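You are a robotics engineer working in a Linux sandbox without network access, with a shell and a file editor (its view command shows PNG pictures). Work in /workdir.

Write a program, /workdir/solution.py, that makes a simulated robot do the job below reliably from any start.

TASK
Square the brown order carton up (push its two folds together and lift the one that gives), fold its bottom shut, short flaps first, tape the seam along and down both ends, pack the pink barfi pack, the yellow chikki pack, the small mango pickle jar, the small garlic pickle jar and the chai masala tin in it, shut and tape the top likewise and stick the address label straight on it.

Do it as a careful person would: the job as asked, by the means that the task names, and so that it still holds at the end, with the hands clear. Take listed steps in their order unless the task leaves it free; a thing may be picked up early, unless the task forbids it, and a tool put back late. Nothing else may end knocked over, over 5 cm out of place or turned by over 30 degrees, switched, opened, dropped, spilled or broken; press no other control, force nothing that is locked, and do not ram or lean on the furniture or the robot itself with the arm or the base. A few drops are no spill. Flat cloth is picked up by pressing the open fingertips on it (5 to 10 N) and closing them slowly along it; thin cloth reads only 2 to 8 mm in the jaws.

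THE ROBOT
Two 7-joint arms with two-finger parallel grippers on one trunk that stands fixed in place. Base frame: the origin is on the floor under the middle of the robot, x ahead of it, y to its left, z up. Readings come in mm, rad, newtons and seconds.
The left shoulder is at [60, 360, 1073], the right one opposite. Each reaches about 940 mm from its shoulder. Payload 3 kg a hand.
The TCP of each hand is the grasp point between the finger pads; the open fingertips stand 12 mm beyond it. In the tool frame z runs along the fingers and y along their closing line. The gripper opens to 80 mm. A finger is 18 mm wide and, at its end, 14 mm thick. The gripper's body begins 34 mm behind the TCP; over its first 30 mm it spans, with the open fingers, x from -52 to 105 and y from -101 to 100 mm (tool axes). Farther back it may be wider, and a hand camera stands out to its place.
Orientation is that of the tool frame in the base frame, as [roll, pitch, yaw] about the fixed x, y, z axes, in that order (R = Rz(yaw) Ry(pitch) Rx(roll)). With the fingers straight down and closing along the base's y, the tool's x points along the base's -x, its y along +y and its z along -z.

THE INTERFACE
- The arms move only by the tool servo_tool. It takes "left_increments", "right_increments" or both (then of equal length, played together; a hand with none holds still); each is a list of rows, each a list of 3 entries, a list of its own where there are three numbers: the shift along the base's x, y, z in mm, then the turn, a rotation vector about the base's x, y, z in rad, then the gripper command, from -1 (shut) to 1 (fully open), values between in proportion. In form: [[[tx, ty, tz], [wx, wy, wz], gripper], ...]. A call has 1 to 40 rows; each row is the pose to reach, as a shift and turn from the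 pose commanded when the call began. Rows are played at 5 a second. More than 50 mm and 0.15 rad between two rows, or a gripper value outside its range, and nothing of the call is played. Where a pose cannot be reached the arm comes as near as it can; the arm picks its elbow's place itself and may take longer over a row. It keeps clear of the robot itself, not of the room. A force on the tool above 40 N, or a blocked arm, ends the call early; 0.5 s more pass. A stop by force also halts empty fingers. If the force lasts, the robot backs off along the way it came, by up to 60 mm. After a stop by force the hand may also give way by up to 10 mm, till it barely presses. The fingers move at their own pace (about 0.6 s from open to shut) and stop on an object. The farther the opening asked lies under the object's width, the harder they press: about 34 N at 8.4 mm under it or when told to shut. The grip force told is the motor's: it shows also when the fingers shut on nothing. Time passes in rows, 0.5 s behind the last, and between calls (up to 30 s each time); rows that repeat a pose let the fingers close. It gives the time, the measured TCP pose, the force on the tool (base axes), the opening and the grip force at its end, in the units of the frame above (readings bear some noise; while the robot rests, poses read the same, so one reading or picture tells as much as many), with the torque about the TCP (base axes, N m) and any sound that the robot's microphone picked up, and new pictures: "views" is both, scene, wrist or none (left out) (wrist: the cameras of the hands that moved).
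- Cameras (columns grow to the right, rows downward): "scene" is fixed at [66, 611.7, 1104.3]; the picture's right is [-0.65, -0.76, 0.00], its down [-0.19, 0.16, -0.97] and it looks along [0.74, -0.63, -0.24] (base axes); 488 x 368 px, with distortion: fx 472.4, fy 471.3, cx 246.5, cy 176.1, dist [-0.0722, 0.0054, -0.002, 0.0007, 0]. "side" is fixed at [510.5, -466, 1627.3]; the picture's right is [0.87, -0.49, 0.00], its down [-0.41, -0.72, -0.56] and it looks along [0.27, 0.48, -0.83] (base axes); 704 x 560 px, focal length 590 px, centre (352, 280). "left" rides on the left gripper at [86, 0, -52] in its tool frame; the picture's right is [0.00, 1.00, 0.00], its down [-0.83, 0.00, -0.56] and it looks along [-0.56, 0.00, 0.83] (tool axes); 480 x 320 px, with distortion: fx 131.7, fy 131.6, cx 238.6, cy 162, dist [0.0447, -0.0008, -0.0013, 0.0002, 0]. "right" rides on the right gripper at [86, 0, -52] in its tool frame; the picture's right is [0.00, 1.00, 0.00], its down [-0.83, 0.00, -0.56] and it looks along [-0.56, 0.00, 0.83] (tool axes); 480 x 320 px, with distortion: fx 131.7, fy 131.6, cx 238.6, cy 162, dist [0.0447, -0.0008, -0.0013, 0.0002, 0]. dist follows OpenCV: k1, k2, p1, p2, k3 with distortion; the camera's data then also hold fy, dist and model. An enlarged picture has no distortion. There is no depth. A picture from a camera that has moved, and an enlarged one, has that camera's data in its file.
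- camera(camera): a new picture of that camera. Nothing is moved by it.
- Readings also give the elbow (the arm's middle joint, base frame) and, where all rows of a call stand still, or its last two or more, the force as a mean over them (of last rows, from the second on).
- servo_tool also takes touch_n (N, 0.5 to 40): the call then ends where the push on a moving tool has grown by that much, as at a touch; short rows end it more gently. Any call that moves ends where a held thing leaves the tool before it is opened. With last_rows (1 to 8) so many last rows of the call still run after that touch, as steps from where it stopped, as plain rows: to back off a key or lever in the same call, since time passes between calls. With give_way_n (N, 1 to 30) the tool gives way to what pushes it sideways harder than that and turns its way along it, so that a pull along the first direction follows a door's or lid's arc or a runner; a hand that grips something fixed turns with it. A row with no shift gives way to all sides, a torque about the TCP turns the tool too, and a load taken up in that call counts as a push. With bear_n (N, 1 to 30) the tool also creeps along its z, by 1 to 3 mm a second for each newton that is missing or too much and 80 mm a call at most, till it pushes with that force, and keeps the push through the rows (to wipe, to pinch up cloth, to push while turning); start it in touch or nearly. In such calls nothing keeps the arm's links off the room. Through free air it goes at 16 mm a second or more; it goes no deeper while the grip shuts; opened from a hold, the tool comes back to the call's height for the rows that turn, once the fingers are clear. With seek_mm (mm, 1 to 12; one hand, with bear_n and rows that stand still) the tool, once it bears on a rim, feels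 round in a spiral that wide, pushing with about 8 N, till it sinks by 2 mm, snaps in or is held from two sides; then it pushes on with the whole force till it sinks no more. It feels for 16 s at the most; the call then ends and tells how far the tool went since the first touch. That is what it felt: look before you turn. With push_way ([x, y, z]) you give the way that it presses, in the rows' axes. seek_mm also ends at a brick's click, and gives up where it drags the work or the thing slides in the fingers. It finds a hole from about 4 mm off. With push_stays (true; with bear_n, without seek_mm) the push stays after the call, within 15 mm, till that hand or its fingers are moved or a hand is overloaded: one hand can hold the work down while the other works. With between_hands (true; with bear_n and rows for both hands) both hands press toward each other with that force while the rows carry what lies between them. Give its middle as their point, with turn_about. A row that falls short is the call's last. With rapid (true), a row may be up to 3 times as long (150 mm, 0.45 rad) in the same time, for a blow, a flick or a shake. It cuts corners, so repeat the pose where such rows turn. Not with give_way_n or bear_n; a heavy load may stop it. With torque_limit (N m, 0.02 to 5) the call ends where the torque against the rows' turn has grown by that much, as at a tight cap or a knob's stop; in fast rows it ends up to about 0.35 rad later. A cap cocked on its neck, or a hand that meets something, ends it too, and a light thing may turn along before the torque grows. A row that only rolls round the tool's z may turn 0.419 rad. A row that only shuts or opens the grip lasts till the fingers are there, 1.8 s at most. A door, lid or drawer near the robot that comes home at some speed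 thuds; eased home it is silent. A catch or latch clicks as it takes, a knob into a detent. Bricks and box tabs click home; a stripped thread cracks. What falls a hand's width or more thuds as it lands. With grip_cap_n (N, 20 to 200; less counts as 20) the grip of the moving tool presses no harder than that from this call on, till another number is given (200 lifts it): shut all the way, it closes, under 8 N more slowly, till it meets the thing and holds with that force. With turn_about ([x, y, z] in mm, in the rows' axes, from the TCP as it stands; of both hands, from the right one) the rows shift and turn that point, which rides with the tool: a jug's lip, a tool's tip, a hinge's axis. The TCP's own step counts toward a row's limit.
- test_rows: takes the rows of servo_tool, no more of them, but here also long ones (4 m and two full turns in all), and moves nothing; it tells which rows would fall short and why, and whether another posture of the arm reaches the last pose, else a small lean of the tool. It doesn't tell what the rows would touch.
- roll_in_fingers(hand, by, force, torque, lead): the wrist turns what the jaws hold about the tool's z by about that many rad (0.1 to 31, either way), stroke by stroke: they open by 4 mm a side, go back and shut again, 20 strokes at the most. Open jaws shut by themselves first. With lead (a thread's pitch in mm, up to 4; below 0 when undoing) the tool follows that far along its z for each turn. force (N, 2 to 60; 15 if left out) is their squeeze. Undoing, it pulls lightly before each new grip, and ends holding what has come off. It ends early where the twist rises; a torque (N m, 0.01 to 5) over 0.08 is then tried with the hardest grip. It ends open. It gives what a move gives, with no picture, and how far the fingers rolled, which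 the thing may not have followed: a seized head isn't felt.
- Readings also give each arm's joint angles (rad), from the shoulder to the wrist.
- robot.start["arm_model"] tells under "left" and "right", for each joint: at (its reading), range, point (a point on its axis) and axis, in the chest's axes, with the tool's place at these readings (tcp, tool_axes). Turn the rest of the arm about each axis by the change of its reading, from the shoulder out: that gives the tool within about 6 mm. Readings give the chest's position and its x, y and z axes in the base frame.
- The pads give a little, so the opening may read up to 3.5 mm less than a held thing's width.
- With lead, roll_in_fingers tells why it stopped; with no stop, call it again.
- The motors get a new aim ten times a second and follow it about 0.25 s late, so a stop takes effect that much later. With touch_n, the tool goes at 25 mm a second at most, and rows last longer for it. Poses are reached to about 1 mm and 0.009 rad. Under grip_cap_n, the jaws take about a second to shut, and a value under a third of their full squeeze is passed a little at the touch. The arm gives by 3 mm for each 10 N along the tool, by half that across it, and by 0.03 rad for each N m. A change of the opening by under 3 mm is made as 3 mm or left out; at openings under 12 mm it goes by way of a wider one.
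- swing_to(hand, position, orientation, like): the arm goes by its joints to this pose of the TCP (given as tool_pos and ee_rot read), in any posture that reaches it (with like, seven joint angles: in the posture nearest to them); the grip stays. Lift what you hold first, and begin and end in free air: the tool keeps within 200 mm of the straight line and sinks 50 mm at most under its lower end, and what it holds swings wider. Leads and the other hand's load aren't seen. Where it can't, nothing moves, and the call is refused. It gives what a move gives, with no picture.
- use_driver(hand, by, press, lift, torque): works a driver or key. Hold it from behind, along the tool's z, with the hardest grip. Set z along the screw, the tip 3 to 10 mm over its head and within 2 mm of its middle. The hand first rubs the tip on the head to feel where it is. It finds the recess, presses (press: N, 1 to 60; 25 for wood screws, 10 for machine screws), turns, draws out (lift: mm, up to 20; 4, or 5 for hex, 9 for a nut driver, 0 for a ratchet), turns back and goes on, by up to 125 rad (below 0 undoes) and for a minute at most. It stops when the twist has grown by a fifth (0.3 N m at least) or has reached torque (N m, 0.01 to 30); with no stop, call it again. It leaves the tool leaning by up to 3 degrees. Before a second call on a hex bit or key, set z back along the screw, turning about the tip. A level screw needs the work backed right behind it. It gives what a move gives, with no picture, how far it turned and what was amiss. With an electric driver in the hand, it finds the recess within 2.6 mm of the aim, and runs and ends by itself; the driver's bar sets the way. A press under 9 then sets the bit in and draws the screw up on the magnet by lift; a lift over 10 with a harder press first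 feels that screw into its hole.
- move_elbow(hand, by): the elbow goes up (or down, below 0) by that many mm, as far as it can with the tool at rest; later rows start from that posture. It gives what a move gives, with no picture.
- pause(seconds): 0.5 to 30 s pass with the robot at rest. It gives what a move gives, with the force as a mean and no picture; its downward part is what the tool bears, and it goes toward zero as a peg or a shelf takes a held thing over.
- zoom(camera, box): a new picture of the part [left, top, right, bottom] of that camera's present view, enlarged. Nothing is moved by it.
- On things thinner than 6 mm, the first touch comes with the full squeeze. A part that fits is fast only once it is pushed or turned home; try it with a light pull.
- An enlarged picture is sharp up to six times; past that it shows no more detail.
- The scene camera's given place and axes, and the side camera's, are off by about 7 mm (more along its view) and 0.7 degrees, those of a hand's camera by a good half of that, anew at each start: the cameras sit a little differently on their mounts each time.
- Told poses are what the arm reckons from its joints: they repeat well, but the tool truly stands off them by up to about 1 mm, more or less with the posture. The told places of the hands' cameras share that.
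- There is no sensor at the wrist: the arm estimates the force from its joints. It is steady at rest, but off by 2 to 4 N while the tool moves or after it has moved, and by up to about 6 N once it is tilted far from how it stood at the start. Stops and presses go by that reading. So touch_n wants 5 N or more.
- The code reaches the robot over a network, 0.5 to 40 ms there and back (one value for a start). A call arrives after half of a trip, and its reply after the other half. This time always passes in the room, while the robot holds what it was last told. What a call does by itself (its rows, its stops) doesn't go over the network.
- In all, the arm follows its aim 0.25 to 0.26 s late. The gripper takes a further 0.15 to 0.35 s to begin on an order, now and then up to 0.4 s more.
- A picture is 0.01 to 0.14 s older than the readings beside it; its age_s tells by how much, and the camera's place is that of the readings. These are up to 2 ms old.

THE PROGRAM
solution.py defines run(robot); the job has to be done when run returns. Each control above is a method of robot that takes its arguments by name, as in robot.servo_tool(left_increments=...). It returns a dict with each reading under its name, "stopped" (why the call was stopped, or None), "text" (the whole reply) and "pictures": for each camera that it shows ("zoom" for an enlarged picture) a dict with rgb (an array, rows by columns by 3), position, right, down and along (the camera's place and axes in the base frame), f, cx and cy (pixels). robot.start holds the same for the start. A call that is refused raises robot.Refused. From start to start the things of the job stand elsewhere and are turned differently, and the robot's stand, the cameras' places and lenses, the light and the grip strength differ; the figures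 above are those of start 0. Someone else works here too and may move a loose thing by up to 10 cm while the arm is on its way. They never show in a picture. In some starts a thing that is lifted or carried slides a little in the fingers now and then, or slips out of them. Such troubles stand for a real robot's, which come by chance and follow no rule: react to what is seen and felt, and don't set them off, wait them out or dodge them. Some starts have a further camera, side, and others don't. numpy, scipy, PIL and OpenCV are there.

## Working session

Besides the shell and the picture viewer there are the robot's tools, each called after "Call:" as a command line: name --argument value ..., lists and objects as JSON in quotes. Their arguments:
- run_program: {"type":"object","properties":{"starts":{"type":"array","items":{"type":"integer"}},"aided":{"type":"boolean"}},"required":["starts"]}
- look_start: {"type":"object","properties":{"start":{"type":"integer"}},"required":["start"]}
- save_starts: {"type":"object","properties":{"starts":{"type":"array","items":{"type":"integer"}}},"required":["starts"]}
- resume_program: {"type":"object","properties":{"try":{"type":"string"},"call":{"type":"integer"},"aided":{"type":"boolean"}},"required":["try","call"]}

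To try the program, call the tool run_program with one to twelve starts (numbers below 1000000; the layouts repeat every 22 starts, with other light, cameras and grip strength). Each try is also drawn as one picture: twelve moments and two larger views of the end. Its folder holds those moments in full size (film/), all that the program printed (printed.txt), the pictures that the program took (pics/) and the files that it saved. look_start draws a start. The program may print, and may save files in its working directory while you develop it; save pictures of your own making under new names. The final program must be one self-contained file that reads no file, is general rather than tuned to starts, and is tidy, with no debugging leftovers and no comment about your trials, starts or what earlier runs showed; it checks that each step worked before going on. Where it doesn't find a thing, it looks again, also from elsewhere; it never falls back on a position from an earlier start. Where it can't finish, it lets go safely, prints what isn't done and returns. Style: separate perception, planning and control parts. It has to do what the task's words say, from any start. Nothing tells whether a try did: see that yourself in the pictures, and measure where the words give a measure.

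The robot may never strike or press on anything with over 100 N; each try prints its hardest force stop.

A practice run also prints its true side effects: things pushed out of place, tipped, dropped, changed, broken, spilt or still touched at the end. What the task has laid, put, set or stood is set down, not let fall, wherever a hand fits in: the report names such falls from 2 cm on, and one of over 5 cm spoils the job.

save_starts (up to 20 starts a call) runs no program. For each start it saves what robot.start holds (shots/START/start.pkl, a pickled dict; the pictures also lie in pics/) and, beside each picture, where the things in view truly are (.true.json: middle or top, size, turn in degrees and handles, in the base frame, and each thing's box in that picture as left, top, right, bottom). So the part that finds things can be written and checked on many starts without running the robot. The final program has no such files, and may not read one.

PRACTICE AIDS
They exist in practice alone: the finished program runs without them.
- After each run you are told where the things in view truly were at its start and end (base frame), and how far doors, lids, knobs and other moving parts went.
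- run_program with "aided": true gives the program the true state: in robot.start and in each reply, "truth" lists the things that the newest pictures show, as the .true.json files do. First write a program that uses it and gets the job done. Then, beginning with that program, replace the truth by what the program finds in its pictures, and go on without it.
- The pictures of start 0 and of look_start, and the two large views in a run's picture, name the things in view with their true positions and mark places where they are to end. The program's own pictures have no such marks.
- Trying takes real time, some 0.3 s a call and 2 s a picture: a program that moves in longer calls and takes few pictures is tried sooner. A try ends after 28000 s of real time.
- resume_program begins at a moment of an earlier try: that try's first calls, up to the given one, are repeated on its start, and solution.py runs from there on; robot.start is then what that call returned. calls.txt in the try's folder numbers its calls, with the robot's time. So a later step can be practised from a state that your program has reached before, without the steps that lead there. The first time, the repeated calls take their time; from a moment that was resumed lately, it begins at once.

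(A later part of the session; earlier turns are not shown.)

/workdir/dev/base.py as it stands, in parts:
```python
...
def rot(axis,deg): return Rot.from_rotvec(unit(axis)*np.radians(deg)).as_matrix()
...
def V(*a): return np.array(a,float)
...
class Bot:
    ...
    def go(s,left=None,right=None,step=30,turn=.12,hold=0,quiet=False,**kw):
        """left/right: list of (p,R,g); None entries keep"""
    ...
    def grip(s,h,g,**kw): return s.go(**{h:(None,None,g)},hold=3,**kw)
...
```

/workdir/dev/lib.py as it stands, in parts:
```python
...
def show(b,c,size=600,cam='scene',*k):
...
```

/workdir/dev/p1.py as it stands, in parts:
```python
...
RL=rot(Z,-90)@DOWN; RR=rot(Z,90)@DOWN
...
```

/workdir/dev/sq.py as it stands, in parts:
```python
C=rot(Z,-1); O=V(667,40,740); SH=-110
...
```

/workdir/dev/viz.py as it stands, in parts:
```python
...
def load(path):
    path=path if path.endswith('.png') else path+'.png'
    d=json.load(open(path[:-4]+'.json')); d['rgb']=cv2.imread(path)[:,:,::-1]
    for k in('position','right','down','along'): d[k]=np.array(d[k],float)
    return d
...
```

```bash
cd /workdir; ls; ls dev runs; cat dev/base.py
```

```text
dev
pics
runs
shots
solution.py
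start0
dev:
base.py
e1.py
e10.py
e11.py
e2.py
e3.py
e4.py
e5.py
e6.py
e7.py
e8.py
e9.py
g1.py
g2.py
kin.py
lay.py
lib.py
mk.sh
mont.py
p1.py
r1.py
sq.py
t1.py
t2.py
t3.py
t4.py
viz.py

runs:
002_start0
003_start0
004_start0
005_start0
006_start0
007_start0
008_start0
009_start0
010_start0
011_start0
012_start0
013_start0
014_start0
015_start0
016_start0
017_start0
018_start0
019_start0
020_start0
021_start0
022_start0
023_start0
024_start0
025_start0
026_start0
027_start0
028_start0
029_start0
030_start0
031_start0
032_start0
033_start0
034_start1
034_start5
035_start0
036_start0
037_start0
038_start0
039_start0
040_start0
041_start0
import numpy as np, cv2, json, pickle, time
from scipy.spatial.transform import Rotation as Rot
X,Y,Z=np.eye(3)
def unit(v):
    v=np.asarray(v,float); return v/np.linalg.norm(v)
def rot(axis,deg): return Rot.from_rotvec(unit(axis)*np.radians(deg)).as_matrix()
def frame(z,y=None,x=None):
    z=unit(z)
    if y is not None:
        x=unit(np.cross(y,z))
    else:
        x=unit(np.asarray(x,float)-z*np.dot(x,z))
    return np.column_stack([x,np.cross(z,x),z])
def rv(R): return Rot.from_matrix(R).as_rotvec()
DOWN=frame(-Z,y=Y)
def V(*a): return np.array(a,float)
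np.set_printoptions(precision=1,suppress=True,linewidth=200)
def lean_yaw(h,R):
    z=R[:,2]; a=np.cross(-Z,z); n=np.linalg.norm(a); lean=a/n*np.arctan2(n,-z[2]) if n>1e-9 else np.zeros(3)
    M=Rot.from_rotvec(-lean).as_matrix()@R@DOWN.T; yaw=np.arctan2(M[1,0],M[0,0]); mid=np.radians(-40 if h=='left' else 40)
    return np.r_[lean[:2],(yaw-mid+np.pi)%(2*np.pi)-np.pi+mid]
def from_ly(v): return Rot.from_rotvec([v[0],v[1],0]).as_matrix()@Rot.from_rotvec([0,0,v[2]]).as_matrix()@DOWN
def blend(h,A,B):
    d=rv(B@A.T)
    if np.linalg.norm(d)<.8: return (lambda k: Rot.from_rotvec(d*k).as_matrix()@A),np.linalg.norm(d)
    a,b=lean_yaw(h,A),lean_yaw(h,B); f=lambda k: from_ly(a+(b-a)*k)
    return f,max(np.linalg.norm(rv(f(k+.1)@f(k).T)) for k in np.arange(10)/10)*10
class Short(Exception): pass
class Bot:
    def __init__(s,robot):
        s.r=robot; s.last=robot.start; s.cmd={}; s.g={}; s.n=0
        for h in('left','right'):
            s.sync(h); w=s.last[h+'_width']
            s.g[h]=-1. if s.last[h+'_grasp_force']>5 else w/40-1
        s.v={}; s.pics=robot.start.get('pictures')
        if RESUME: s.n,s.cmd,s.g,s.v,s.pics=pickle.loads(RESUME)
        s.pics={c:{**p,'rgb':p['rgb'][:,:,:0]} for c,p in s.pics.items()}
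    def save(s):
        with open('state.pk','ab') as f: pickle.dump((s.n,s.cmd,s.g,s.v,s.pics),f)
    def pos(s,h): return np.array(s.last[h+'_tool_pos'],float)
    def R(s,h): return Rot.from_euler('xyz',s.last[h+'_ee_rot']).as_matrix()
    def F(s,h): return np.array(s.last[h+'_force'],float)
    def sync(s,h): s.cmd[h]=(s.pos(h),s.R(h))
    def go(s,left=None,right=None,step=30,turn=.12,hold=0,quiet=False,**kw):
        """left/right: list of (p,R,g); None entries keep"""
        W={h:([w] if isinstance(w,tuple) else w) for h,w in(('left',left),('right',right)) if w is not None}
        n=len(next(iter(W.values())))
        cur={h:(*s.cmd[h],s.g[h]) for h in W}; rows={h:[] for h in W}
        for i in range(n):
            nx={}
            for h in W:
                w=tuple(W[h][i])+(None,None)
                nx[h]=tuple(cur[h][k] if w[k] is None else (np.array(w[k],float) if k<2 else w[k]) for k in range(3))
            bl={h:blend(h,cur[h][1],nx[h][1]) for h in W}
            m=max(1,*[int(np.ceil(max(np.linalg.norm(nx[h][0]-cur[h][0])/step,bl[h][1]/turn)-1e-6)) for h in W])
            for h in W:
                for k in range(1,m+1):
                    rows[h].append((cur[h][0]+(nx[h][0]-cur[h][0])*k/m,bl[h][0](k/m),nx[h][2]))
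            cur=nx
        for h in W: rows[h]+=[rows[h][-1]]*hold
        N=len(next(iter(rows.values()))); views=kw.pop('views',None)
        for a in range(0,N,40):
            args={h+'_increments':[[(p-s.cmd[h][0]).tolist(),rv(R@s.cmd[h][1].T).tolist(),float(g)] for p,R,g in rows[h][a:a+40]] for h in W}
            if views and a+40>=N: args['views']=views
            s.last=s.r.servo_tool(**args,**kw); s.n+=1
            for h in W:
                p,R,g=rows[h][a:a+40][-1]; s.cmd[h]=(p,R); s.g[h]=g
            extra=[l for l in s.last['text'].split('\n') if not l.startswith(('time_s','left_','right_','chest','stopped in')) and 'joints allow' not in l]
            short='out of reach' in s.last['text']
            if not quiet or s.last['stopped'] or short:
                print(f"#{s.n} t={s.last['time_s']:.0f}",*[f"{h[0]} {s.pos(h)} e{s.pos(h)-s.cmd[h][0]} a{np.degrees(np.linalg.norm(rv(s.R(h)@s.cmd[h][1].T))):.1f} F{s.F(h)} w{s.last[h+'_width']}" for h in W],(s.last['stopped'] or '')[:90],' '.join(extra)[:300])
            if short: s.save(); raise Short()
            if s.last['stopped'] or 'bear_n' in kw or 'give_way_n' in kw:
                for h in W: s.sync(h)
            s.save()
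            if s.last['stopped']: break
        return s.last
    def grip(s,h,g,**kw): return s.go(**{h:(None,None,g)},hold=3,**kw)
    def swing(s,h,p,R,like=None):
        kw={} if like is None else dict(like=list(map(float,like)))
        s.last=s.r.swing_to(hand=h,position=list(map(float,p)),orientation=Rot.from_matrix(R).as_euler('xyz').tolist(),**kw); s.n+=1
        s.sync(h); s.save(); print(f'#{s.n} swing',h,s.pos(h),np.round(s.last[h+'_joint angles'],2).tolist(),s.last['stopped'])
    def cam(s,c):
        r=s.r.camera(camera=c); s.n+=1; s.truth=r.get('truth'); return r['pictures'][c]
    def zoom(s,c,box):
        r=s.r.zoom(camera=c,box=[int(b) for b in box]); s.n+=1; s.truth=r.get('truth'); return r['pictures']['zoom']
    def zoom_at(s,c,p,size,pic=None):
        pic=pic or s.pics[c]
        d=np.array(p)-pic['position']; z=d@pic['along']; u=pic['cx']+pic['f']*(d@pic['right'])/z; v=pic['cy']+pic['f']*(d@pic['down'])/z
        H,W=pic['rgb'].shape[:2]; a=min(size*pic['f']/z/2,W/2); b=a*H/W
        u=np.clip(u,a,W-a); v=np.clip(v,b,H-b)
        return s.zoom(c,[u-a,v-b,u+a,v+b])
    def tell(s,*keys):
        T=s.truth; T=T['things'] if isinstance(T,dict) else T
        o=[]
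        for t in T or []:
            n=t['name'].replace('brown order carton','C')
            if keys and not any(k in n for k in keys): continue
            if 'now' in t: o.append(f"{n[2:]}={t['now']:.1f}")
            else: o.append(f"{n} {t.get('centre',t.get('top'))} yaw{t.get('yaw')} tilt{t.get('tilt')}")
        print('   T:','; '.join(o))
        return {t['name']:t for t in T or []}
```

```bash
cd /workdir/dev; cat lib.py p1.py r1.py; cat mk.sh; cat e10.py e11.py g2.py t4.py
```

```text
TZ=740.
def clamp_pose(h,c,M,half,tau,off=V(0,0,0)):
    """M: rotation of the grip frame (x=-camera side, y=squeeze axis to left)"""
    s=1 if h=='left' else -1; t=np.radians(tau)
    R=frame(-s*Y*np.cos(t)+X*np.sin(t),x=-X)
    return (c+M@(off+s*Y*(half+12*np.cos(t)+9*abs(np.sin(t)))),M@R)
def both(f): return dict(left=f('left'),right=f('right'))
def show(b,c,size=600,cam='scene',*k):
    b.zoom_at(cam,c,size); T=b.truth; T=T['things'] if isinstance(T,dict) else T
    o=[]
    for t in T:
        n=t['name'].replace('brown order carton','C')
        if n=='C': o.append(f"C{t['centre']} yaw{t['yaw']} tilt{t['tilt']}")
        elif n=='C inside': o.append(f"in{t['top']} yaw{t['yaw']}")
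        elif 'now' in t and abs(t['now'])>1.5: o.append(f"{''.join(w[0] if i!=1 else w[:2] for i,w in enumerate(n[2:].split()))}={t['now']:.0f}")
        elif any(x in n for x in k): o.append(f"{n} {t.get('centre')} yaw{t.get('yaw')} tilt{t.get('tilt')}")
    print('   T:',' '.join(o)); return {t['name']:t for t in T}
def truth(r):
    T=r['truth']; T=T['things'] if isinstance(T,dict) else T
    return {t['name']:t for t in T}
class Lay:
    def __init__(s,O,psi): s.O=V(O[0],O[1],TZ); s.psi=psi; s.C=rot(Z,psi)
    def pose(s,p,R,g=None): return (s.O+s.C@np.array(p,float),s.C@R,g)
    def mix(s,o,k): return Lay(s.O+(o.O-s.O)*k,s.psi+(o.psi-s.psi)*k)
RL=rot(Z,-90)@DOWN; RR=rot(Z,90)@DOWN
def st(L,th,dz=3):
    t=np.radians(th); I=lambda xs,ys: np.interp(th,xs,ys)
    pre=I([2,10,20,35,90],[14,11,5,1.5,1]); tl=I([40,65],[0,14])
    hov=np.radians(I([2,12,30,65,80],[0,0,1.8,1.8,0]))
    Q=lambda y,z: V(0,120+(y*np.cos(hov)+z*np.sin(hov)),z*np.cos(hov)-y*np.sin(hov))
    corner=Q(-240-170*np.cos(t)-3.5*np.sin(t),3.5+170*np.sin(t))+V(0,0,I([2,30],[4.5,3]))
    Rl=rot(X,-tl)@RL
    tip=Rl@V(-9,0,12); z=2+18*np.sin(np.radians(tl))-tip[2]+I([72,85],[0,6]); blk=Rl@V(-52,0,-44)
    y=max(120+I([2,45],[-1.5,2.5])-tip[1],120+3.5/np.sin(t+hov)-(z+blk[2]-3.5)/np.tan(t+hov)-blk[1])
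    return L.pose((0,y-pre,z),Rl),L.pose(corner+V(0,-9+pre,0),RR)
def square(b,L,G):
    b.go(left=L.pose((0,136,120),RL,.2),right=L.pose((0,-312,120),RR,.2),quiet=True)
    b.go(left=[L.pose((0,136,14),RL),L.pose((0,129,14),RL)],right=[L.pose((0,-312,14),RR),L.pose((0,-301,14),RR)],step=15,quiet=True)
    b.go(left=L.pose((0,113.5,14),RL),right=L.pose((0,-284.3,14),RR),step=3,hold=2)
    def play(S): b.go(left=[s[0] for s in S],right=[s[1] for s in S],step=8,hold=2); return not b.last['stopped']
    if not play([st(L,t) for t in range(5,41,5)]): return
    if not play([st(L.mix(G,k),40) for k in np.linspace(0,1,6)]): return
    if not play([st(G,t) for t in(45,50,55,60,65,70,75,78)]): return
    c=G.O+V(0,0,90); show(b,c)
    Rr=rot(X,10)@RR
    def rt(th,d):
        t=np.radians(th); r=170-d
        return G.pose(V(0,2-120-r*np.cos(t)-3.5*np.sin(t),3.5+r*np.sin(t))-Rr@V(-9,0,12),Rr)
    b.go(left=[st(G,t)[0] for t in(83,90)],right=[rt(83,12),rt(90,14)],step=6,quiet=True)
    b.go(right=rt(90,45),step=6,hold=2,quiet=True)
    b.go(right=rt(90,66),step=3,touch_n=12); show(b,c)
    l0=b.cmd['left'][0]
    def top(th,pre):
        t=np.radians(th); return G.pose((0,50-170*np.cos(t),7+(170-pre)*np.sin(t)+12),RL,.2)
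    b.go(left=[(l0+V(0,15,8),),(l0+V(0,30,80),),(l0+V(0,30,200),RL),top(90,-15)],step=25,quiet=True)
    b.go(left=top(90,4),step=4,hold=2)
    r0=b.cmd['right'][0]
    b.go(right=[(r0+V(0,-10,10),),(r0+V(0,-100,60),)],step=20,quiet=True)
    b.go(left=[top(t,4) for t in(95,100,110,120,126,131)],step=10,hold=2); show(b,c)
    b.r.pause(seconds=30); b.n+=1
    b.go(left=[top(t,4) for t in(126,120,110,100,90)]+[top(90,-15)],step=10,hold=4); T=show(b,c)
    return T
def stand(b,T):
    t=T['brown order carton']; C=rot(Z,t['yaw']+90); c0=V(*t['centre'])+V(0,0,86.5); off=V(0,0,32)
    b.go(left=[(c0+V(0,190,180),None,0),clamp_pose('left',c0+V(0,0,60),C,150,20,off)],right=[(c0+V(0,-200,120),None,0),clamp_pose('right',c0+V(0,0,60),C,150,20,off)],quiet=True)
    b.go(**both(lambda h:[clamp_pose(h,c0,C,135,20,off)]),step=15,quiet=True)
    b.go(**both(lambda h:[clamp_pose(h,c0,C,117,20,off)]),step=3,hold=2)
    def low(a):
        t=np.radians(a); return V(c0[0]+a/90*(690-c0[0]),c0[1],740+8+136.5*np.sin(t)+88.5*np.cos(t))
    for aa in((0,10,20,30,40,50),(60,70,80,90)):
        b.go(**both(lambda h:[clamp_pose(h,low(a),C@rot(Y,a),117,20,off) for a in aa]),step=15,turn=.1,hold=1); show(b,low(45))
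    c=low(90)-V(0,0,8); M=C@rot(Y,90)
    b.go(**both(lambda h:[clamp_pose(h,c,M,117,20,off)]),step=3,hold=1)
    b.go(**both(lambda h:[clamp_pose(h,c,M,130,20,off),clamp_pose(h,c+V(0,0,20),M,190,20,off)]),step=10,quiet=True); return show(b,c)
def run(robot):
    b=Bot(robot); t=truth(robot.start)['brown order carton']
    T=square(b,Lay(t['centre'],t['yaw']+90),Lay((650,-60),0))
    if T: stand(b,T)
#!/bin/bash
# mk.sh file [run call]
cd /workdir/dev; python3 - "$@" <<'P'
import sys,pickle,glob
st=None
if len(sys.argv)>2:
    d=glob.glob(f'/workdir/runs/{sys.argv[2]}*')[0]; f=open(glob.glob(d+'/**/state.pk',recursive=True)[0],'rb'); n=int(sys.argv[3])
    while True:
        try: x=pickle.load(f)
        except EOFError: break
        if x[0]<=n: st=x
    print(d,'state of call',st[0]); st=pickle.dumps((n,)+st[1:])
open('../solution.py','w').write(f'RESUME={st!r}\n'+open('base.py').read()+''.join(open(x).read() for x in sys.argv[1].split(','))+'''
_run=run
def run(robot):
    try: _run(robot)
    except Short: pass
''')
P
def run(robot):
    b=Bot(robot)
    c=V(681,-60,876); C=rot(Z,-1); R=C@RL; p=c+C@V(86.75,0,136.5-16)
    Rl=b.cmd['left'][1]; Rr=b.cmd['right'][1]
    b.go(left=[(V(690,150,960),rot(X,25)@Rl),(V(720,120,1060),R,-.2)],right=[(V(660,-290,960),rot(X,-25)@Rr),(V(620,-330,1050),RR)],quiet=True)
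    b.go(left=[(p+V(0,0,50),R,-.2),(p,)],step=20,hold=1); b.grip('left',-1); show(b,c)
    c1=V(690,-50,c[2]); A=91
    W=[(c+(c1-c)*k+rot(Z,A*k)@(p-c)+V(0,0,1),rot(Z,A*k)@R) for k in np.linspace(0,1,10)]
    b.go(left=W,step=10,turn=.08,hold=2); show(b,c)
    b.go(left=(W[-1][0]-V(0,0,1),),step=3,hold=2); b.grip('left',-.2,quiet=True)
    b.go(left=(W[-1][0]+V(0,0,80),),quiet=True); show(b,c)
def run(robot):
    b=Bot(robot)
    c=V(682,-60,923.5); C=rot(Z,-1); R=C@DOWN; h='left'
    b.go(right=(V(620,-350,1050),),quiet=True)
    b.go(left=[(c+C@V(27,0,150),R,1),(c+C@V(27,0,70),)],step=20,quiet=True)
    b.go(left=(c+C@V(27,0,12+3.5),),step=6,hold=2); show(b,c,400)
    b.go(left=(c+C@V(27,0,12-38),),step=6,hold=2); show(b,c,400)
    robot.pause(seconds=30); b.n+=1
    b.go(left=(c+C@V(27,0,130),),step=15,hold=2,quiet=True); show(b,c,400)
    c=V(682,-57,926.5)
    b.go(left=[(c+V(-86.7,0,130),DOWN,-1),(c+V(-86.7,0,106),)],step=20,quiet=True)
    b.go(left=(c+V(-86.7,0,90),),step=2,touch_n=6); print('L',b.pos(h)[2]-12-c[2])
    def tip(ph):
        t=np.radians(ph); pre=np.interp(ph,[0,30,70],[2.5,2.5,0]); r=86-pre
        y=85-r*np.sin(t)+3.5*np.cos(t)-1.75+np.interp(ph,[60,90],[0,6]); z=r*np.cos(t)+3.5*np.sin(t)
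        return (c+V(-y,0,z+12),DOWN,-1)
    for W in([0,5,10],[15,20],[30,40],[50,60],[70,80,90]):
        b.go(**{h:[tip(w) for w in W]},step=6,hold=2); show(b,c,400)
        if b.last['stopped']: break
    b.go(left=(b.cmd[h][0]+V(0,0,130),),step=15,hold=2,quiet=True); show(b,c,400)
def gun(c,t,e,n=Z):
    t=unit(t); hd=np.cos(np.radians(e))*t+np.sin(np.radians(e))*n
    R=frame(np.cross(t,n),x=hd); return (np.array(c,float)-R@V(-190,-33,-2),R)
def run(robot):
    b=Bot(robot)
    def look(c):
        b.zoom_at('scene',c+V(0,0,30),330); b.tell('gun'); print('    ',b.last['right_wrist_torque'],b.last['right_width'],b.last['right_grasp_force'])
    b.go(left=(V(600,100,800),DOWN,0),quiet=True)
    b.go(left=(V(600,100,745),),step=5,touch_n=15)
    c=V(780,-180,850)
    b.go(right=[(V(700,-300,1000),),gun(c,-X,75)],hold=2); look(c)
    c=V(780,-180,775); b.go(right=gun(c,-X,75),hold=2,step=15); 
    for z in (768,764,761,758):
        c=V(780,-180,z); b.go(right=gun(c,-X,75),hold=2,step=2)
    look(c)
    for x in (760,720,660):
        c=V(x,-180,758); b.go(right=gun(c,-X,75),hold=0,step=8); look(c)
    for d in (10,30,60):
        c=V(660,-180,758+d); b.go(right=gun(c,-X,75),hold=2,step=5); look(c)
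exec(open('/workdir/dev/kin.py').read())
np.set_printoptions(precision=2)
RL=rot(Z,-90)@DOWN; RR=rot(Z,90)@DOWN
def gun(c,ang):
    a=np.radians(ang); R=frame(Y,x=V(np.cos(a),0,np.sin(a))); return (np.array(c,float)-R@V(-190,-33,-2),R)
def seq(h,W,q=None,show=True):
    a=ARM[h]; q=a.at if q is None else q
    for p,R in W:
        p0,R0,_,_=a.fk(q); f,_=blend(h,R0,R)
        Q,e=track(h,q,[(p0+(p-p0)*k,f(k)) for k in np.linspace(0,1,9)[1:]]); q=Q[-1]; S,Hp=a.spheres(q,22)
        if show: print('  ',p.round(),q,'err',round(e,1),'m',a.margin(Q).min().round(2),'low',(S[:,2]-S[:,3]).min().round()-740,Hp[:,2].min().round()-740)
    return q
if __name__=='__main__':
  for h in ARM:
    for p in(V(600,-60,1000),V(690,-150,1000),V(690,30,1000),V(800,-120,940)):
        ok=[]
        for sg in(1,-1):
            q=seq(h,[(p,DOWN)],show=False); y=0
            if np.linalg.norm(ARM[h].fk(q)[0]-p)>1: break
            while abs(y)<300:
                q2,e=ARM[h].ik(p,rot(Z,y+5*sg)@DOWN,q,15,.02)
                if e>1 or ARM[h].margin(q2).min()<.02: break
                q=q2; y+=5*sg
            ok.append(y)
        print(h,p,ok)
  for top in(930,844):
    cx,cy=680,-80; print(top)
    W=[(V(700,-300,1000),DOWN),gun((cx+140,cy,top+60),110),gun((cx+140,cy,top-60),75),gun((cx+136,cy,top-60),55),gun((cx+136,cy,top-60),40),gun((cx+136,cy,top),70),gun((cx+100,cy,top+12),90),gun((cx+50,cy,top+12),125),gun((cx-120,cy,top+12),135),gun((cx-136,cy,top),200),gun((cx-136,cy,top-60),210),gun((cx-136,cy,top-60),130)]
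    seq('right',W)
```

View /workdir/start0/pics/000_side.png

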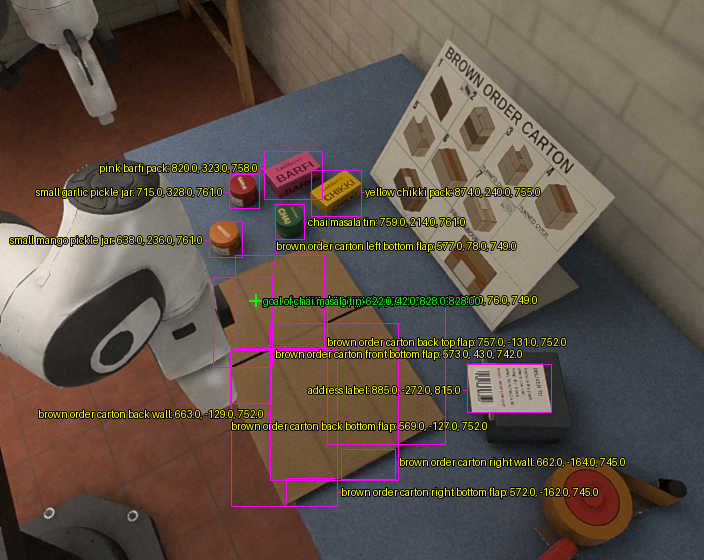

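```bash
cd /workdir; cat dev/mont.py dev/kin.py; python3 -c "
import json;d=json.load(open('shots/0/pics/000_side.true.json'));print(json.dumps(d)[:5000])" 2>/dev/null || ls shots/0 shots/0/pics; tail -12 runs/040_start0/calls.txt | cut -c1-200
```

```text
import sys,glob,cv2,numpy as np
# usage: mont.py run cols width pattern/indices
run=sorted(glob.glob('/workdir/runs/*'))[-1] if sys.argv[1]=='-' else glob.glob(f'/workdir/runs/{sys.argv[1]}*')[0]
cols=int(sys.argv[2]); W=int(sys.argv[3])
fs=sorted(f for f in glob.glob(run+'/pics/*.png') if not f.split('/')[-1].startswith('000'))
if len(sys.argv)>4:
    a=sys.argv[4]
    if a.startswith('film'): 
        fs=sorted(glob.glob(run+'/film/*.*g')); 
        if len(sys.argv)>5: fs=[fs[int(i)] for i in sys.argv[5].split(',')]
    elif ':' in a: fs=eval(f'fs[{a}]')
    elif a[0].isalpha(): fs=[f for f in fs if a in f.split('/')[-1]]
    else: fs=[fs[int(i)] for i in a.split(',')]
ims=[]
for f in fs:
    im=cv2.imread(f); im=cv2.resize(im,(W,int(W*im.shape[0]/im.shape[1])),interpolation=cv2.INTER_AREA if W<im.shape[1] else cv2.INTER_CUBIC)
    cv2.putText(im,f.split('/')[-1][:-4],(3,14),0,.5,(0,255,255),1); ims.append(im)
rows=[]
for i in range(0,len(ims),cols):
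    r=ims[i:i+cols]; H=max(x.shape[0] for x in r)
    r=[np.pad(x,((0,H-x.shape[0]),(0,0),(0,0))) for x in r]+[np.zeros((H,W,3),np.uint8)]*(cols-len(r))
    rows.append(np.hstack(r))
cv2.imwrite('/tmp/a.png',np.vstack(rows)); print(run,len(fs))
RESUME=None
exec(open('/workdir/dev/base.py').read())
_S=pickle.load(open('/workdir/shots/0/start.pkl','rb'))
def _rod(a,t):
    K=np.array([[0,-a[2],a[1]],[a[2],0,-a[0]],[-a[1],a[0],0]]); return np.eye(3)+np.sin(t)*K+(1-np.cos(t))*K@K
class Arm:
    def __init__(s,h):
        m=_S['arm_model'][h]; s.h=h; c=V(0,0,1073)
        s.at=np.array(m['at']); s.lim=np.array(m['range']); s.pt=np.array(m['point'])+c; s.ax=np.array([unit(a) for a in m['axis']])
        s.tcp=np.array(m['tcp'])+c; s.R0=np.array(m['tool_axes']).T; u,_,v=np.linalg.svd(s.R0); s.R0=u@v
    def fk(s,q):
        R=np.eye(3); t=np.zeros(3); P=[];A=[]
        for i in range(7):
            p=R@s.pt[i]+t; a=R@s.ax[i]; P.append(p); A.append(a)
            M=_rod(a,q[i]-s.at[i]); R=M@R; t=M@(t-p)+p
        return R@s.tcp+t,R@s.R0,np.array(P),np.array(A)
    def ik(s,p,R,q,n=40,pull=0.):
        q=np.array(q,float); mid=s.lim.mean(1); half=(s.lim[:,1]-s.lim[:,0])/2
        for it in range(n):
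            t,M,P,A=s.fk(q); e=np.r_[(p-t)/300,rv(R@M.T)]
            if np.linalg.norm(e)<1e-4 and (it>0 or not pull): break
            J=np.vstack([np.cross(A,t-P).T/300,A.T]); x=(q-mid)/half
            w=1/(1+(np.abs(x)>.8)*30*(np.abs(x)-.8)**1*5); Jw=J*w
            G=Jw.T@np.linalg.inv(Jw@J.T+1e-4*np.eye(6)); d=G@e
            if pull and it<n-6: d+=(np.eye(7)-np.linalg.pinv(J)@J)@(-pull*x**5)
            d*=min(1,.3/np.abs(d).max()); q=np.clip(q+d,s.lim[:,0],s.lim[:,1])
        t,M,_,_=s.fk(q); return q,np.linalg.norm(np.r_[p-t,300*rv(R@M.T)])
    def margin(s,q): return np.minimum(q-s.lim[:,0],s.lim[:,1]-q)
    def sols(s,p,R,n=30,seed=0):
        rg=np.random.default_rng(seed); o=[]
        for k in range(n):
            q,e=s.ik(p,R,s.at if k==0 else rg.uniform(s.lim[:,0],s.lim[:,1])*V(.5,.7,.6,1,1,1,1),60)
            if e<1: o.append(q)
        return o
    def spheres(s,q,w=0):
        t,M,P,A=s.fk(q); S=[]
        def seg(a,b,r,n):
            for k in np.linspace(0,1,n): S.append((*(a+(b-a)*k),r))
        sg=-1 if s.h=='left' else 1; W=P[4]; f=unit(A[4]*np.sign(A[4]@(W-P[3]))); c=sg*A[5]
        seg(P[0],P[2],65,5); seg(P[3]-A[3]*50,P[3]+A[3]*50,62,3); seg(W-f*384,W-f*240,60,3)
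        seg(W-f*220+c*45,W-f*130+c*80,42,3); seg(W-f*100+c*82,W+c*78,42,4); seg(W+c*40,W-c*5,48,2)
        z=M[:,2]; seg(W,t-z*210,46,3); seg(t-z*265,t-z*150,45,4)
        return np.array(S),hand_pts(w)@M.T+t
def _box(x,y,h,d=12):
    g=[np.linspace(a,b,max(2,int(np.ceil((b-a)/d))+1)) for a,b in(x,y,h)]
    G=np.array(np.meshgrid(*g,indexing='ij')).reshape(3,-1).T
    k=np.zeros(len(G),bool)
    for i,(a,b) in enumerate((x,y,h)): k|=(G[:,i]==a)|(G[:,i]==b)
    return G[k]*V(1,1,-1)
_H=np.vstack([_box((-19,19),(-100,100),(34,108)),_box((-52,-29),(-17,17),(44,80)),[(x,y,-h) for x,h in((100,51),(113,70),(93,84),(80,64),(60,78),(40,88)) for y in(-12,12)],_box((-20,20),(-88,-40),(112,150),20),_box((-6,6),(44,103),(108,126),20),
   [(44*np.cos(a),44*np.sin(a),-h) for a in np.arange(16)*np.pi/8 for h in(110,130,150)]])
def finger_pts(w):
    return np.array([(x,s*(w/2+y),-h) for s in(-1,1) for x in(-9,9) for y,h in((0,-12),(14,-12),(0,6),(14,6),(20,15),(26,25),(26,34))],float)
def hand_pts(w): return np.vstack([finger_pts(w),_H])
ARM={h:Arm(h) for h in('left','right')}
def boxdist(pts,c,R,half):
    d=np.abs((pts[:,:3]-c)@R)-half
    o=np.linalg.norm(np.maximum(d,0),axis=1)+np.minimum(d.max(1),0)
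    return o-(pts[:,3] if pts.shape[1]>3 else 0)
TABLE=(V(950,0,690),np.eye(3),V(402,700,50))
def track(h,q,way,step=25,turn=.12,pull=.02):
    a=ARM[h]; p0,R0,_,_=a.fk(q); Q=[]; worst=0
    for p,R in way:
        d=rv(R@R0.T); m=max(1,int(np.ceil(max(np.linalg.norm(p-p0)/step,np.linalg.norm(d)/turn))))
        for k in range(1,m+1):
            q,e=a.ik(p0+(p-p0)*k/m,Rot.from_rotvec(d*k/m).as_matrix()@R0,q,15,pull); worst=max(worst,e); Q.append(q)
        p0,R0=p,R
    return np.array(Q),worst
{"time_s": 0.0, "things": [{"name": "brown order carton", "centre": [666.0, 41.0, 742.0], "size": [240.0, 101.0, 4.0], "yaw": -91.0, "tilt": 0, "foot_top_z": [740.0, 743.0]}, {"name": "pink barfi pack", "centre": [820.0, 323.0, 758.0], "size": [100.0, 55.0, 36.0], "yaw": 4.0, "tilt": 0, "foot_top_z": [740.0, 776.0], "box": [264, 151, 322, 199]}, {"name": "brown order carton inside", "top": [622.0, 42.0, 828.0], "size": [228.0, 158.0], "yaw": -91.0}, {"name": "yellow chikki pack", "centre": [874.0, 240.0, 755.0], "size": [90.0, 50.0, 30.0], "yaw": 12.0, "tilt": 0, "foot_top_z": [740.0, 770.0], "box": [311, 170, 361, 216]}, {"name": "small mango pickle jar", "centre": [638.0, 236.0, 761.0], "size": [54.0, 54.0, 43.0], "yaw": -77.0, "tilt": 0, "foot_top_z": [740.0, 783.0], "box": [209, 221, 242, 257]}, {"name": "small garlic pickle jar", "centre": [715.0, 328.0, 761.0], "size": [54.0, 54.0, 43.0], "yaw": -95.0, "tilt": 0, "foot_top_z": [740.0, 783.0], "box": [229, 174, 259, 208]}, {"name": "chai masala tin", "centre": [759.0, 214.0, 761.0], "size": [54.0, 54.0, 42.0], "yaw": -94.0, "tilt": 0, "foot_top_z": [740.0, 782.0], "box": [275, 204, 304, 239]}, {"name": "address label", "centre": [885.0, -272.0, 815.0], "size": [76.0, 114.0, 0.0], "yaw": -120.0, "tilt": 0, "foot_top_z": [814.0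, 816.0], "box": [467, 364, 551, 412]}, {"name": "brown order carton back bottom flap", "centre": [569.0, -127.0, 752.0], "handles": [[533.0, -165.0, 752.0]], "moves": "turns", "axis": [-0.02, -1.0, 0.0], "pivot": [612.0, -128.0, 752.0], "now": 0.0, "shut_open": [90.0, 0.0], "box": [231, 350, 337, 506]}, {"name": "brown order carton right bottom flap", "centre": [572.0, -162.0, 745.0], "handles": [[538.0, -134.0, 744.0]], "moves": "turns", "axis": [0.02, 1.0, -0.03], "pivot": [615.0, -163.0, 745.0], "now": -0.0, "shut_open": [90.0, 0.0], "box": [286, 478, 337, 506]}, {"name": "brown order carton back wall", "centre": [663.0, -129.0, 752.0], "moves": "turns", "axis": [-1.0, 0.02, 0.0], "pivot": [660.0, -249.0, 750.0], "now": 178.0, "shut_open": [90.0, 0.0], "box": [270, 323, 398, 480]}, {"name": "brown order carton front bottom flap", "centre": [573.0, 43.0, 742.0], "handles": [[539.0, 83.0, 742.0]], "moves": "turns", "axis": [0.02, 1.0, 0.0], "pivot": [616.0, 42.0, 742.0], "now": 0.0, "shut_open": [90.0, 0.0], "box": [230, 349, 271, 403]}, {"name": "brown order carton right wall", "centre": [662.0, -164.0, 745.0], "moves": "turns", "axis": [-1.0, 0.02, 0.0], "pivot": [664.0, -79.0, 743.0], "now": 2.0, "shut_open": [90.0, 0.0], "box": [341, 449, 395, 479]}, {"name": "brown order carton left bottom flap", "centre": [577.0, 78.0, 749.0], "handles": [[542.0, 51.0, 750.0]], "moves": "turns", "axis": [-0.02, -1.0, 0.03], "pivot": [620.0, 77.0, 749.0], "now": 0.0, "shut_open": [90.0, 0.0], "box": [213, 277, 272, 367]}, {"name": "brown order carton left wall", "centre": [667.0, 76.0, 749.0], "moves": "turns", "axis": [-1.0, 0.02, 0.0], "pivot": [665.0, -9.0, 750.0], "now": 2.0, "shut_open": [90.0, 0.0], "box": [235, 255, 324, 348]}, {"name": "brown order carton back top flap", "centre":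 [757.0, -131.0, 752.0], "handles": [[791.0, -132.0, 752.0]], "moves": "turns", "axis": [0.02, 1.0, 0.0], "pivot": [713.0, -130.0, 752.0], "now": 0.0, "shut_open": [90.0, 0.0], "box": [327, 304, 445, 444]}]}
82 206.4 s servo_tool
83 208.9 s servo_tool
84 208.9 s zoom
85 212.2 s servo_tool
86 212.2 s zoom
87 215.0 s servo_tool
88 215.0 s zoom
89 217.1 s servo_tool
90 217.1 s zoom
91 247.7 s pause
92 251.2 s servo_tool
93 251.2 s zoom
```

```bash
cd /workdir; ls runs/002_start0/pics runs/003_start0/pics | head -40; ls runs/020_start0/pics; cat dev/g1.py
```

```text
runs/002_start0/pics:
000_left.json
000_left.png
000_right.json
000_right.png
000_scene.json
000_scene.png
000_side.json
000_side.png
001_zoom.json
001_zoom.png
002_zoom.json
002_zoom.png
003_zoom.json
003_zoom.png
004_zoom.json
004_zoom.png
005_zoom.json
005_zoom.png
006_zoom.json
006_zoom.png
007_zoom.json
007_zoom.png

runs/003_start0/pics:
000_left.json
000_left.png
000_right.json
000_right.png
000_scene.json
000_scene.png
000_side.json
000_side.png
002_right.json
002_right.png
003_zoom.json
003_zoom.png
005_right.json
005_right.png
006_zoom.json
000_left.json
000_left.png
000_right.json
000_right.png
000_scene.json
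000_scene.png
000_side.json
000_side.png
004_right.json
004_right.png
007_right.json
007_right.png
010_right.json
010_right.png
012_right.json
012_right.png
015_right.json
015_right.png
016_side.json
016_side.png
017_scene.json
017_scene.png
def run(robot):
    b=Bot(robot)
    G=rot(Z,5); H=V(767,-489,769); R=G@DOWN
    p=H+G@V(45,0,0)
    b.go(left=(V(450,400,1150),),right=(p+V(0,0,80),R,.3),quiet=True)
    b.go(right=(p+V(0,0,-2),),step=15,hold=2)
    b.cam('right'); b.tell('gun')
    b.grip('right',-1); print(b.last['right_grasp_force'])
    for dz in(10,30,100):
        b.go(right=(p+V(0,0,dz),),step=8,hold=3); print(b.last['right_wrist_torque'])
        b.cam('right'); T=b.tell('gun')
    print(T)
    robot.pause(seconds=10); b.n+=1
    b.cam('right'); T=b.tell('gun'); b.cam('side'); b.cam('scene')
```

```bash
cd /workdir; python3 dev/mont.py 002 3 640 0:6
```

```text
/workdir/runs/002_start0 6
```

View /tmp/a.png

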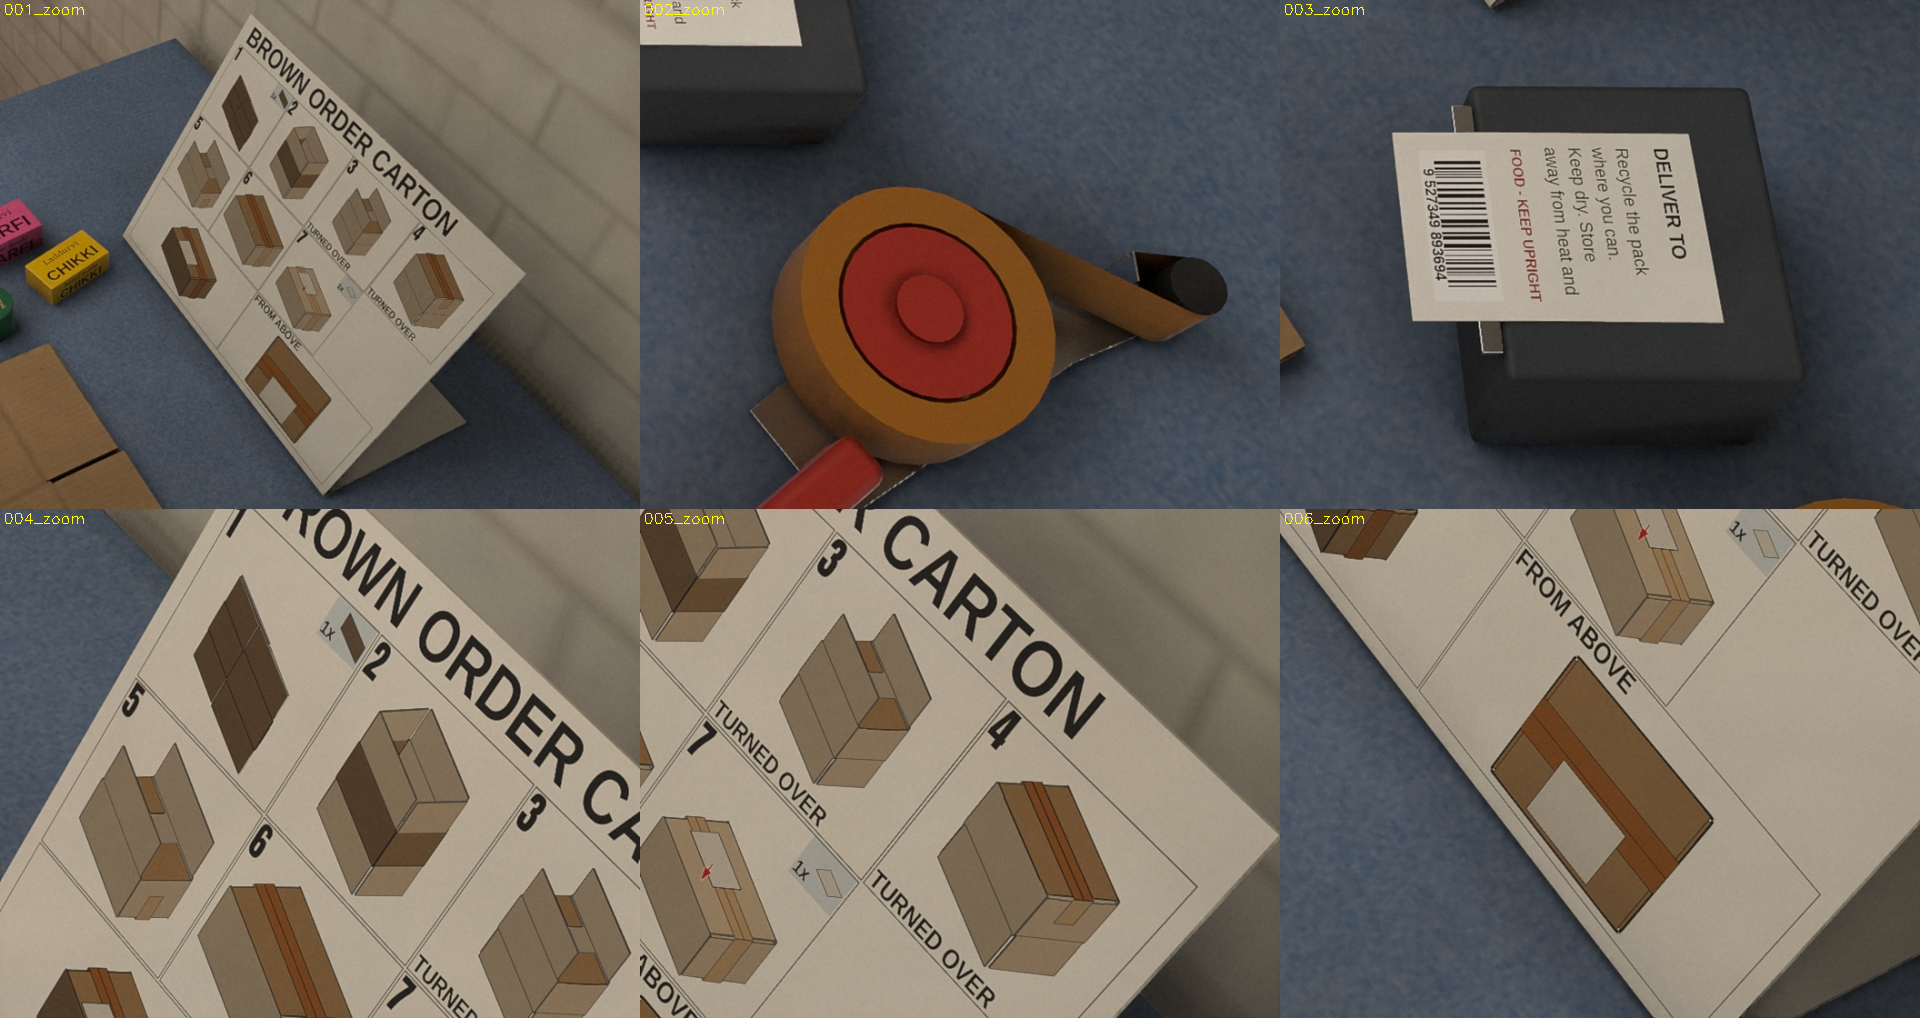

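```bash
cd /workdir/dev; cat > e12.py <<'E'
def run(robot):
    b=Bot(robot)
    c=V(682,-57,876); C=rot(Z,-1); R=C@RR; p=c+C@V(-86.75,0,136.5-16)
    b.go(left=(V(600,200,1100),RL),right=(V(620,-250,1080),RR,-.2),quiet=True)
    b.go(right=[(p+V(0,0,50),R,-.2),(p,)],step=20,hold=1); b.grip('right',-1); show(b,c)
    c1=V(690,-70,c[2]); A=71
    W=[(c+(c1-c)*k+rot(Z,A*k)@(p-c)+V(0,0,1),rot(Z,A*k)@R) for k in np.linspace(0,1,10)]
    b.go(right=W,step=10,turn=.08,hold=2); show(b,c)
    b.go(right=(W[-1][0]-V(0,0,1),),step=3,hold=2); b.grip('right',-.2,quiet=True)
    b.go(right=(W[-1][0]+V(0,0,80),),quiet=True); show(b,c)
E
./mk.sh lib.py,p1.py,e12.py 040 93
```

```text
/workdir/runs/040_start0 state of call 92
```

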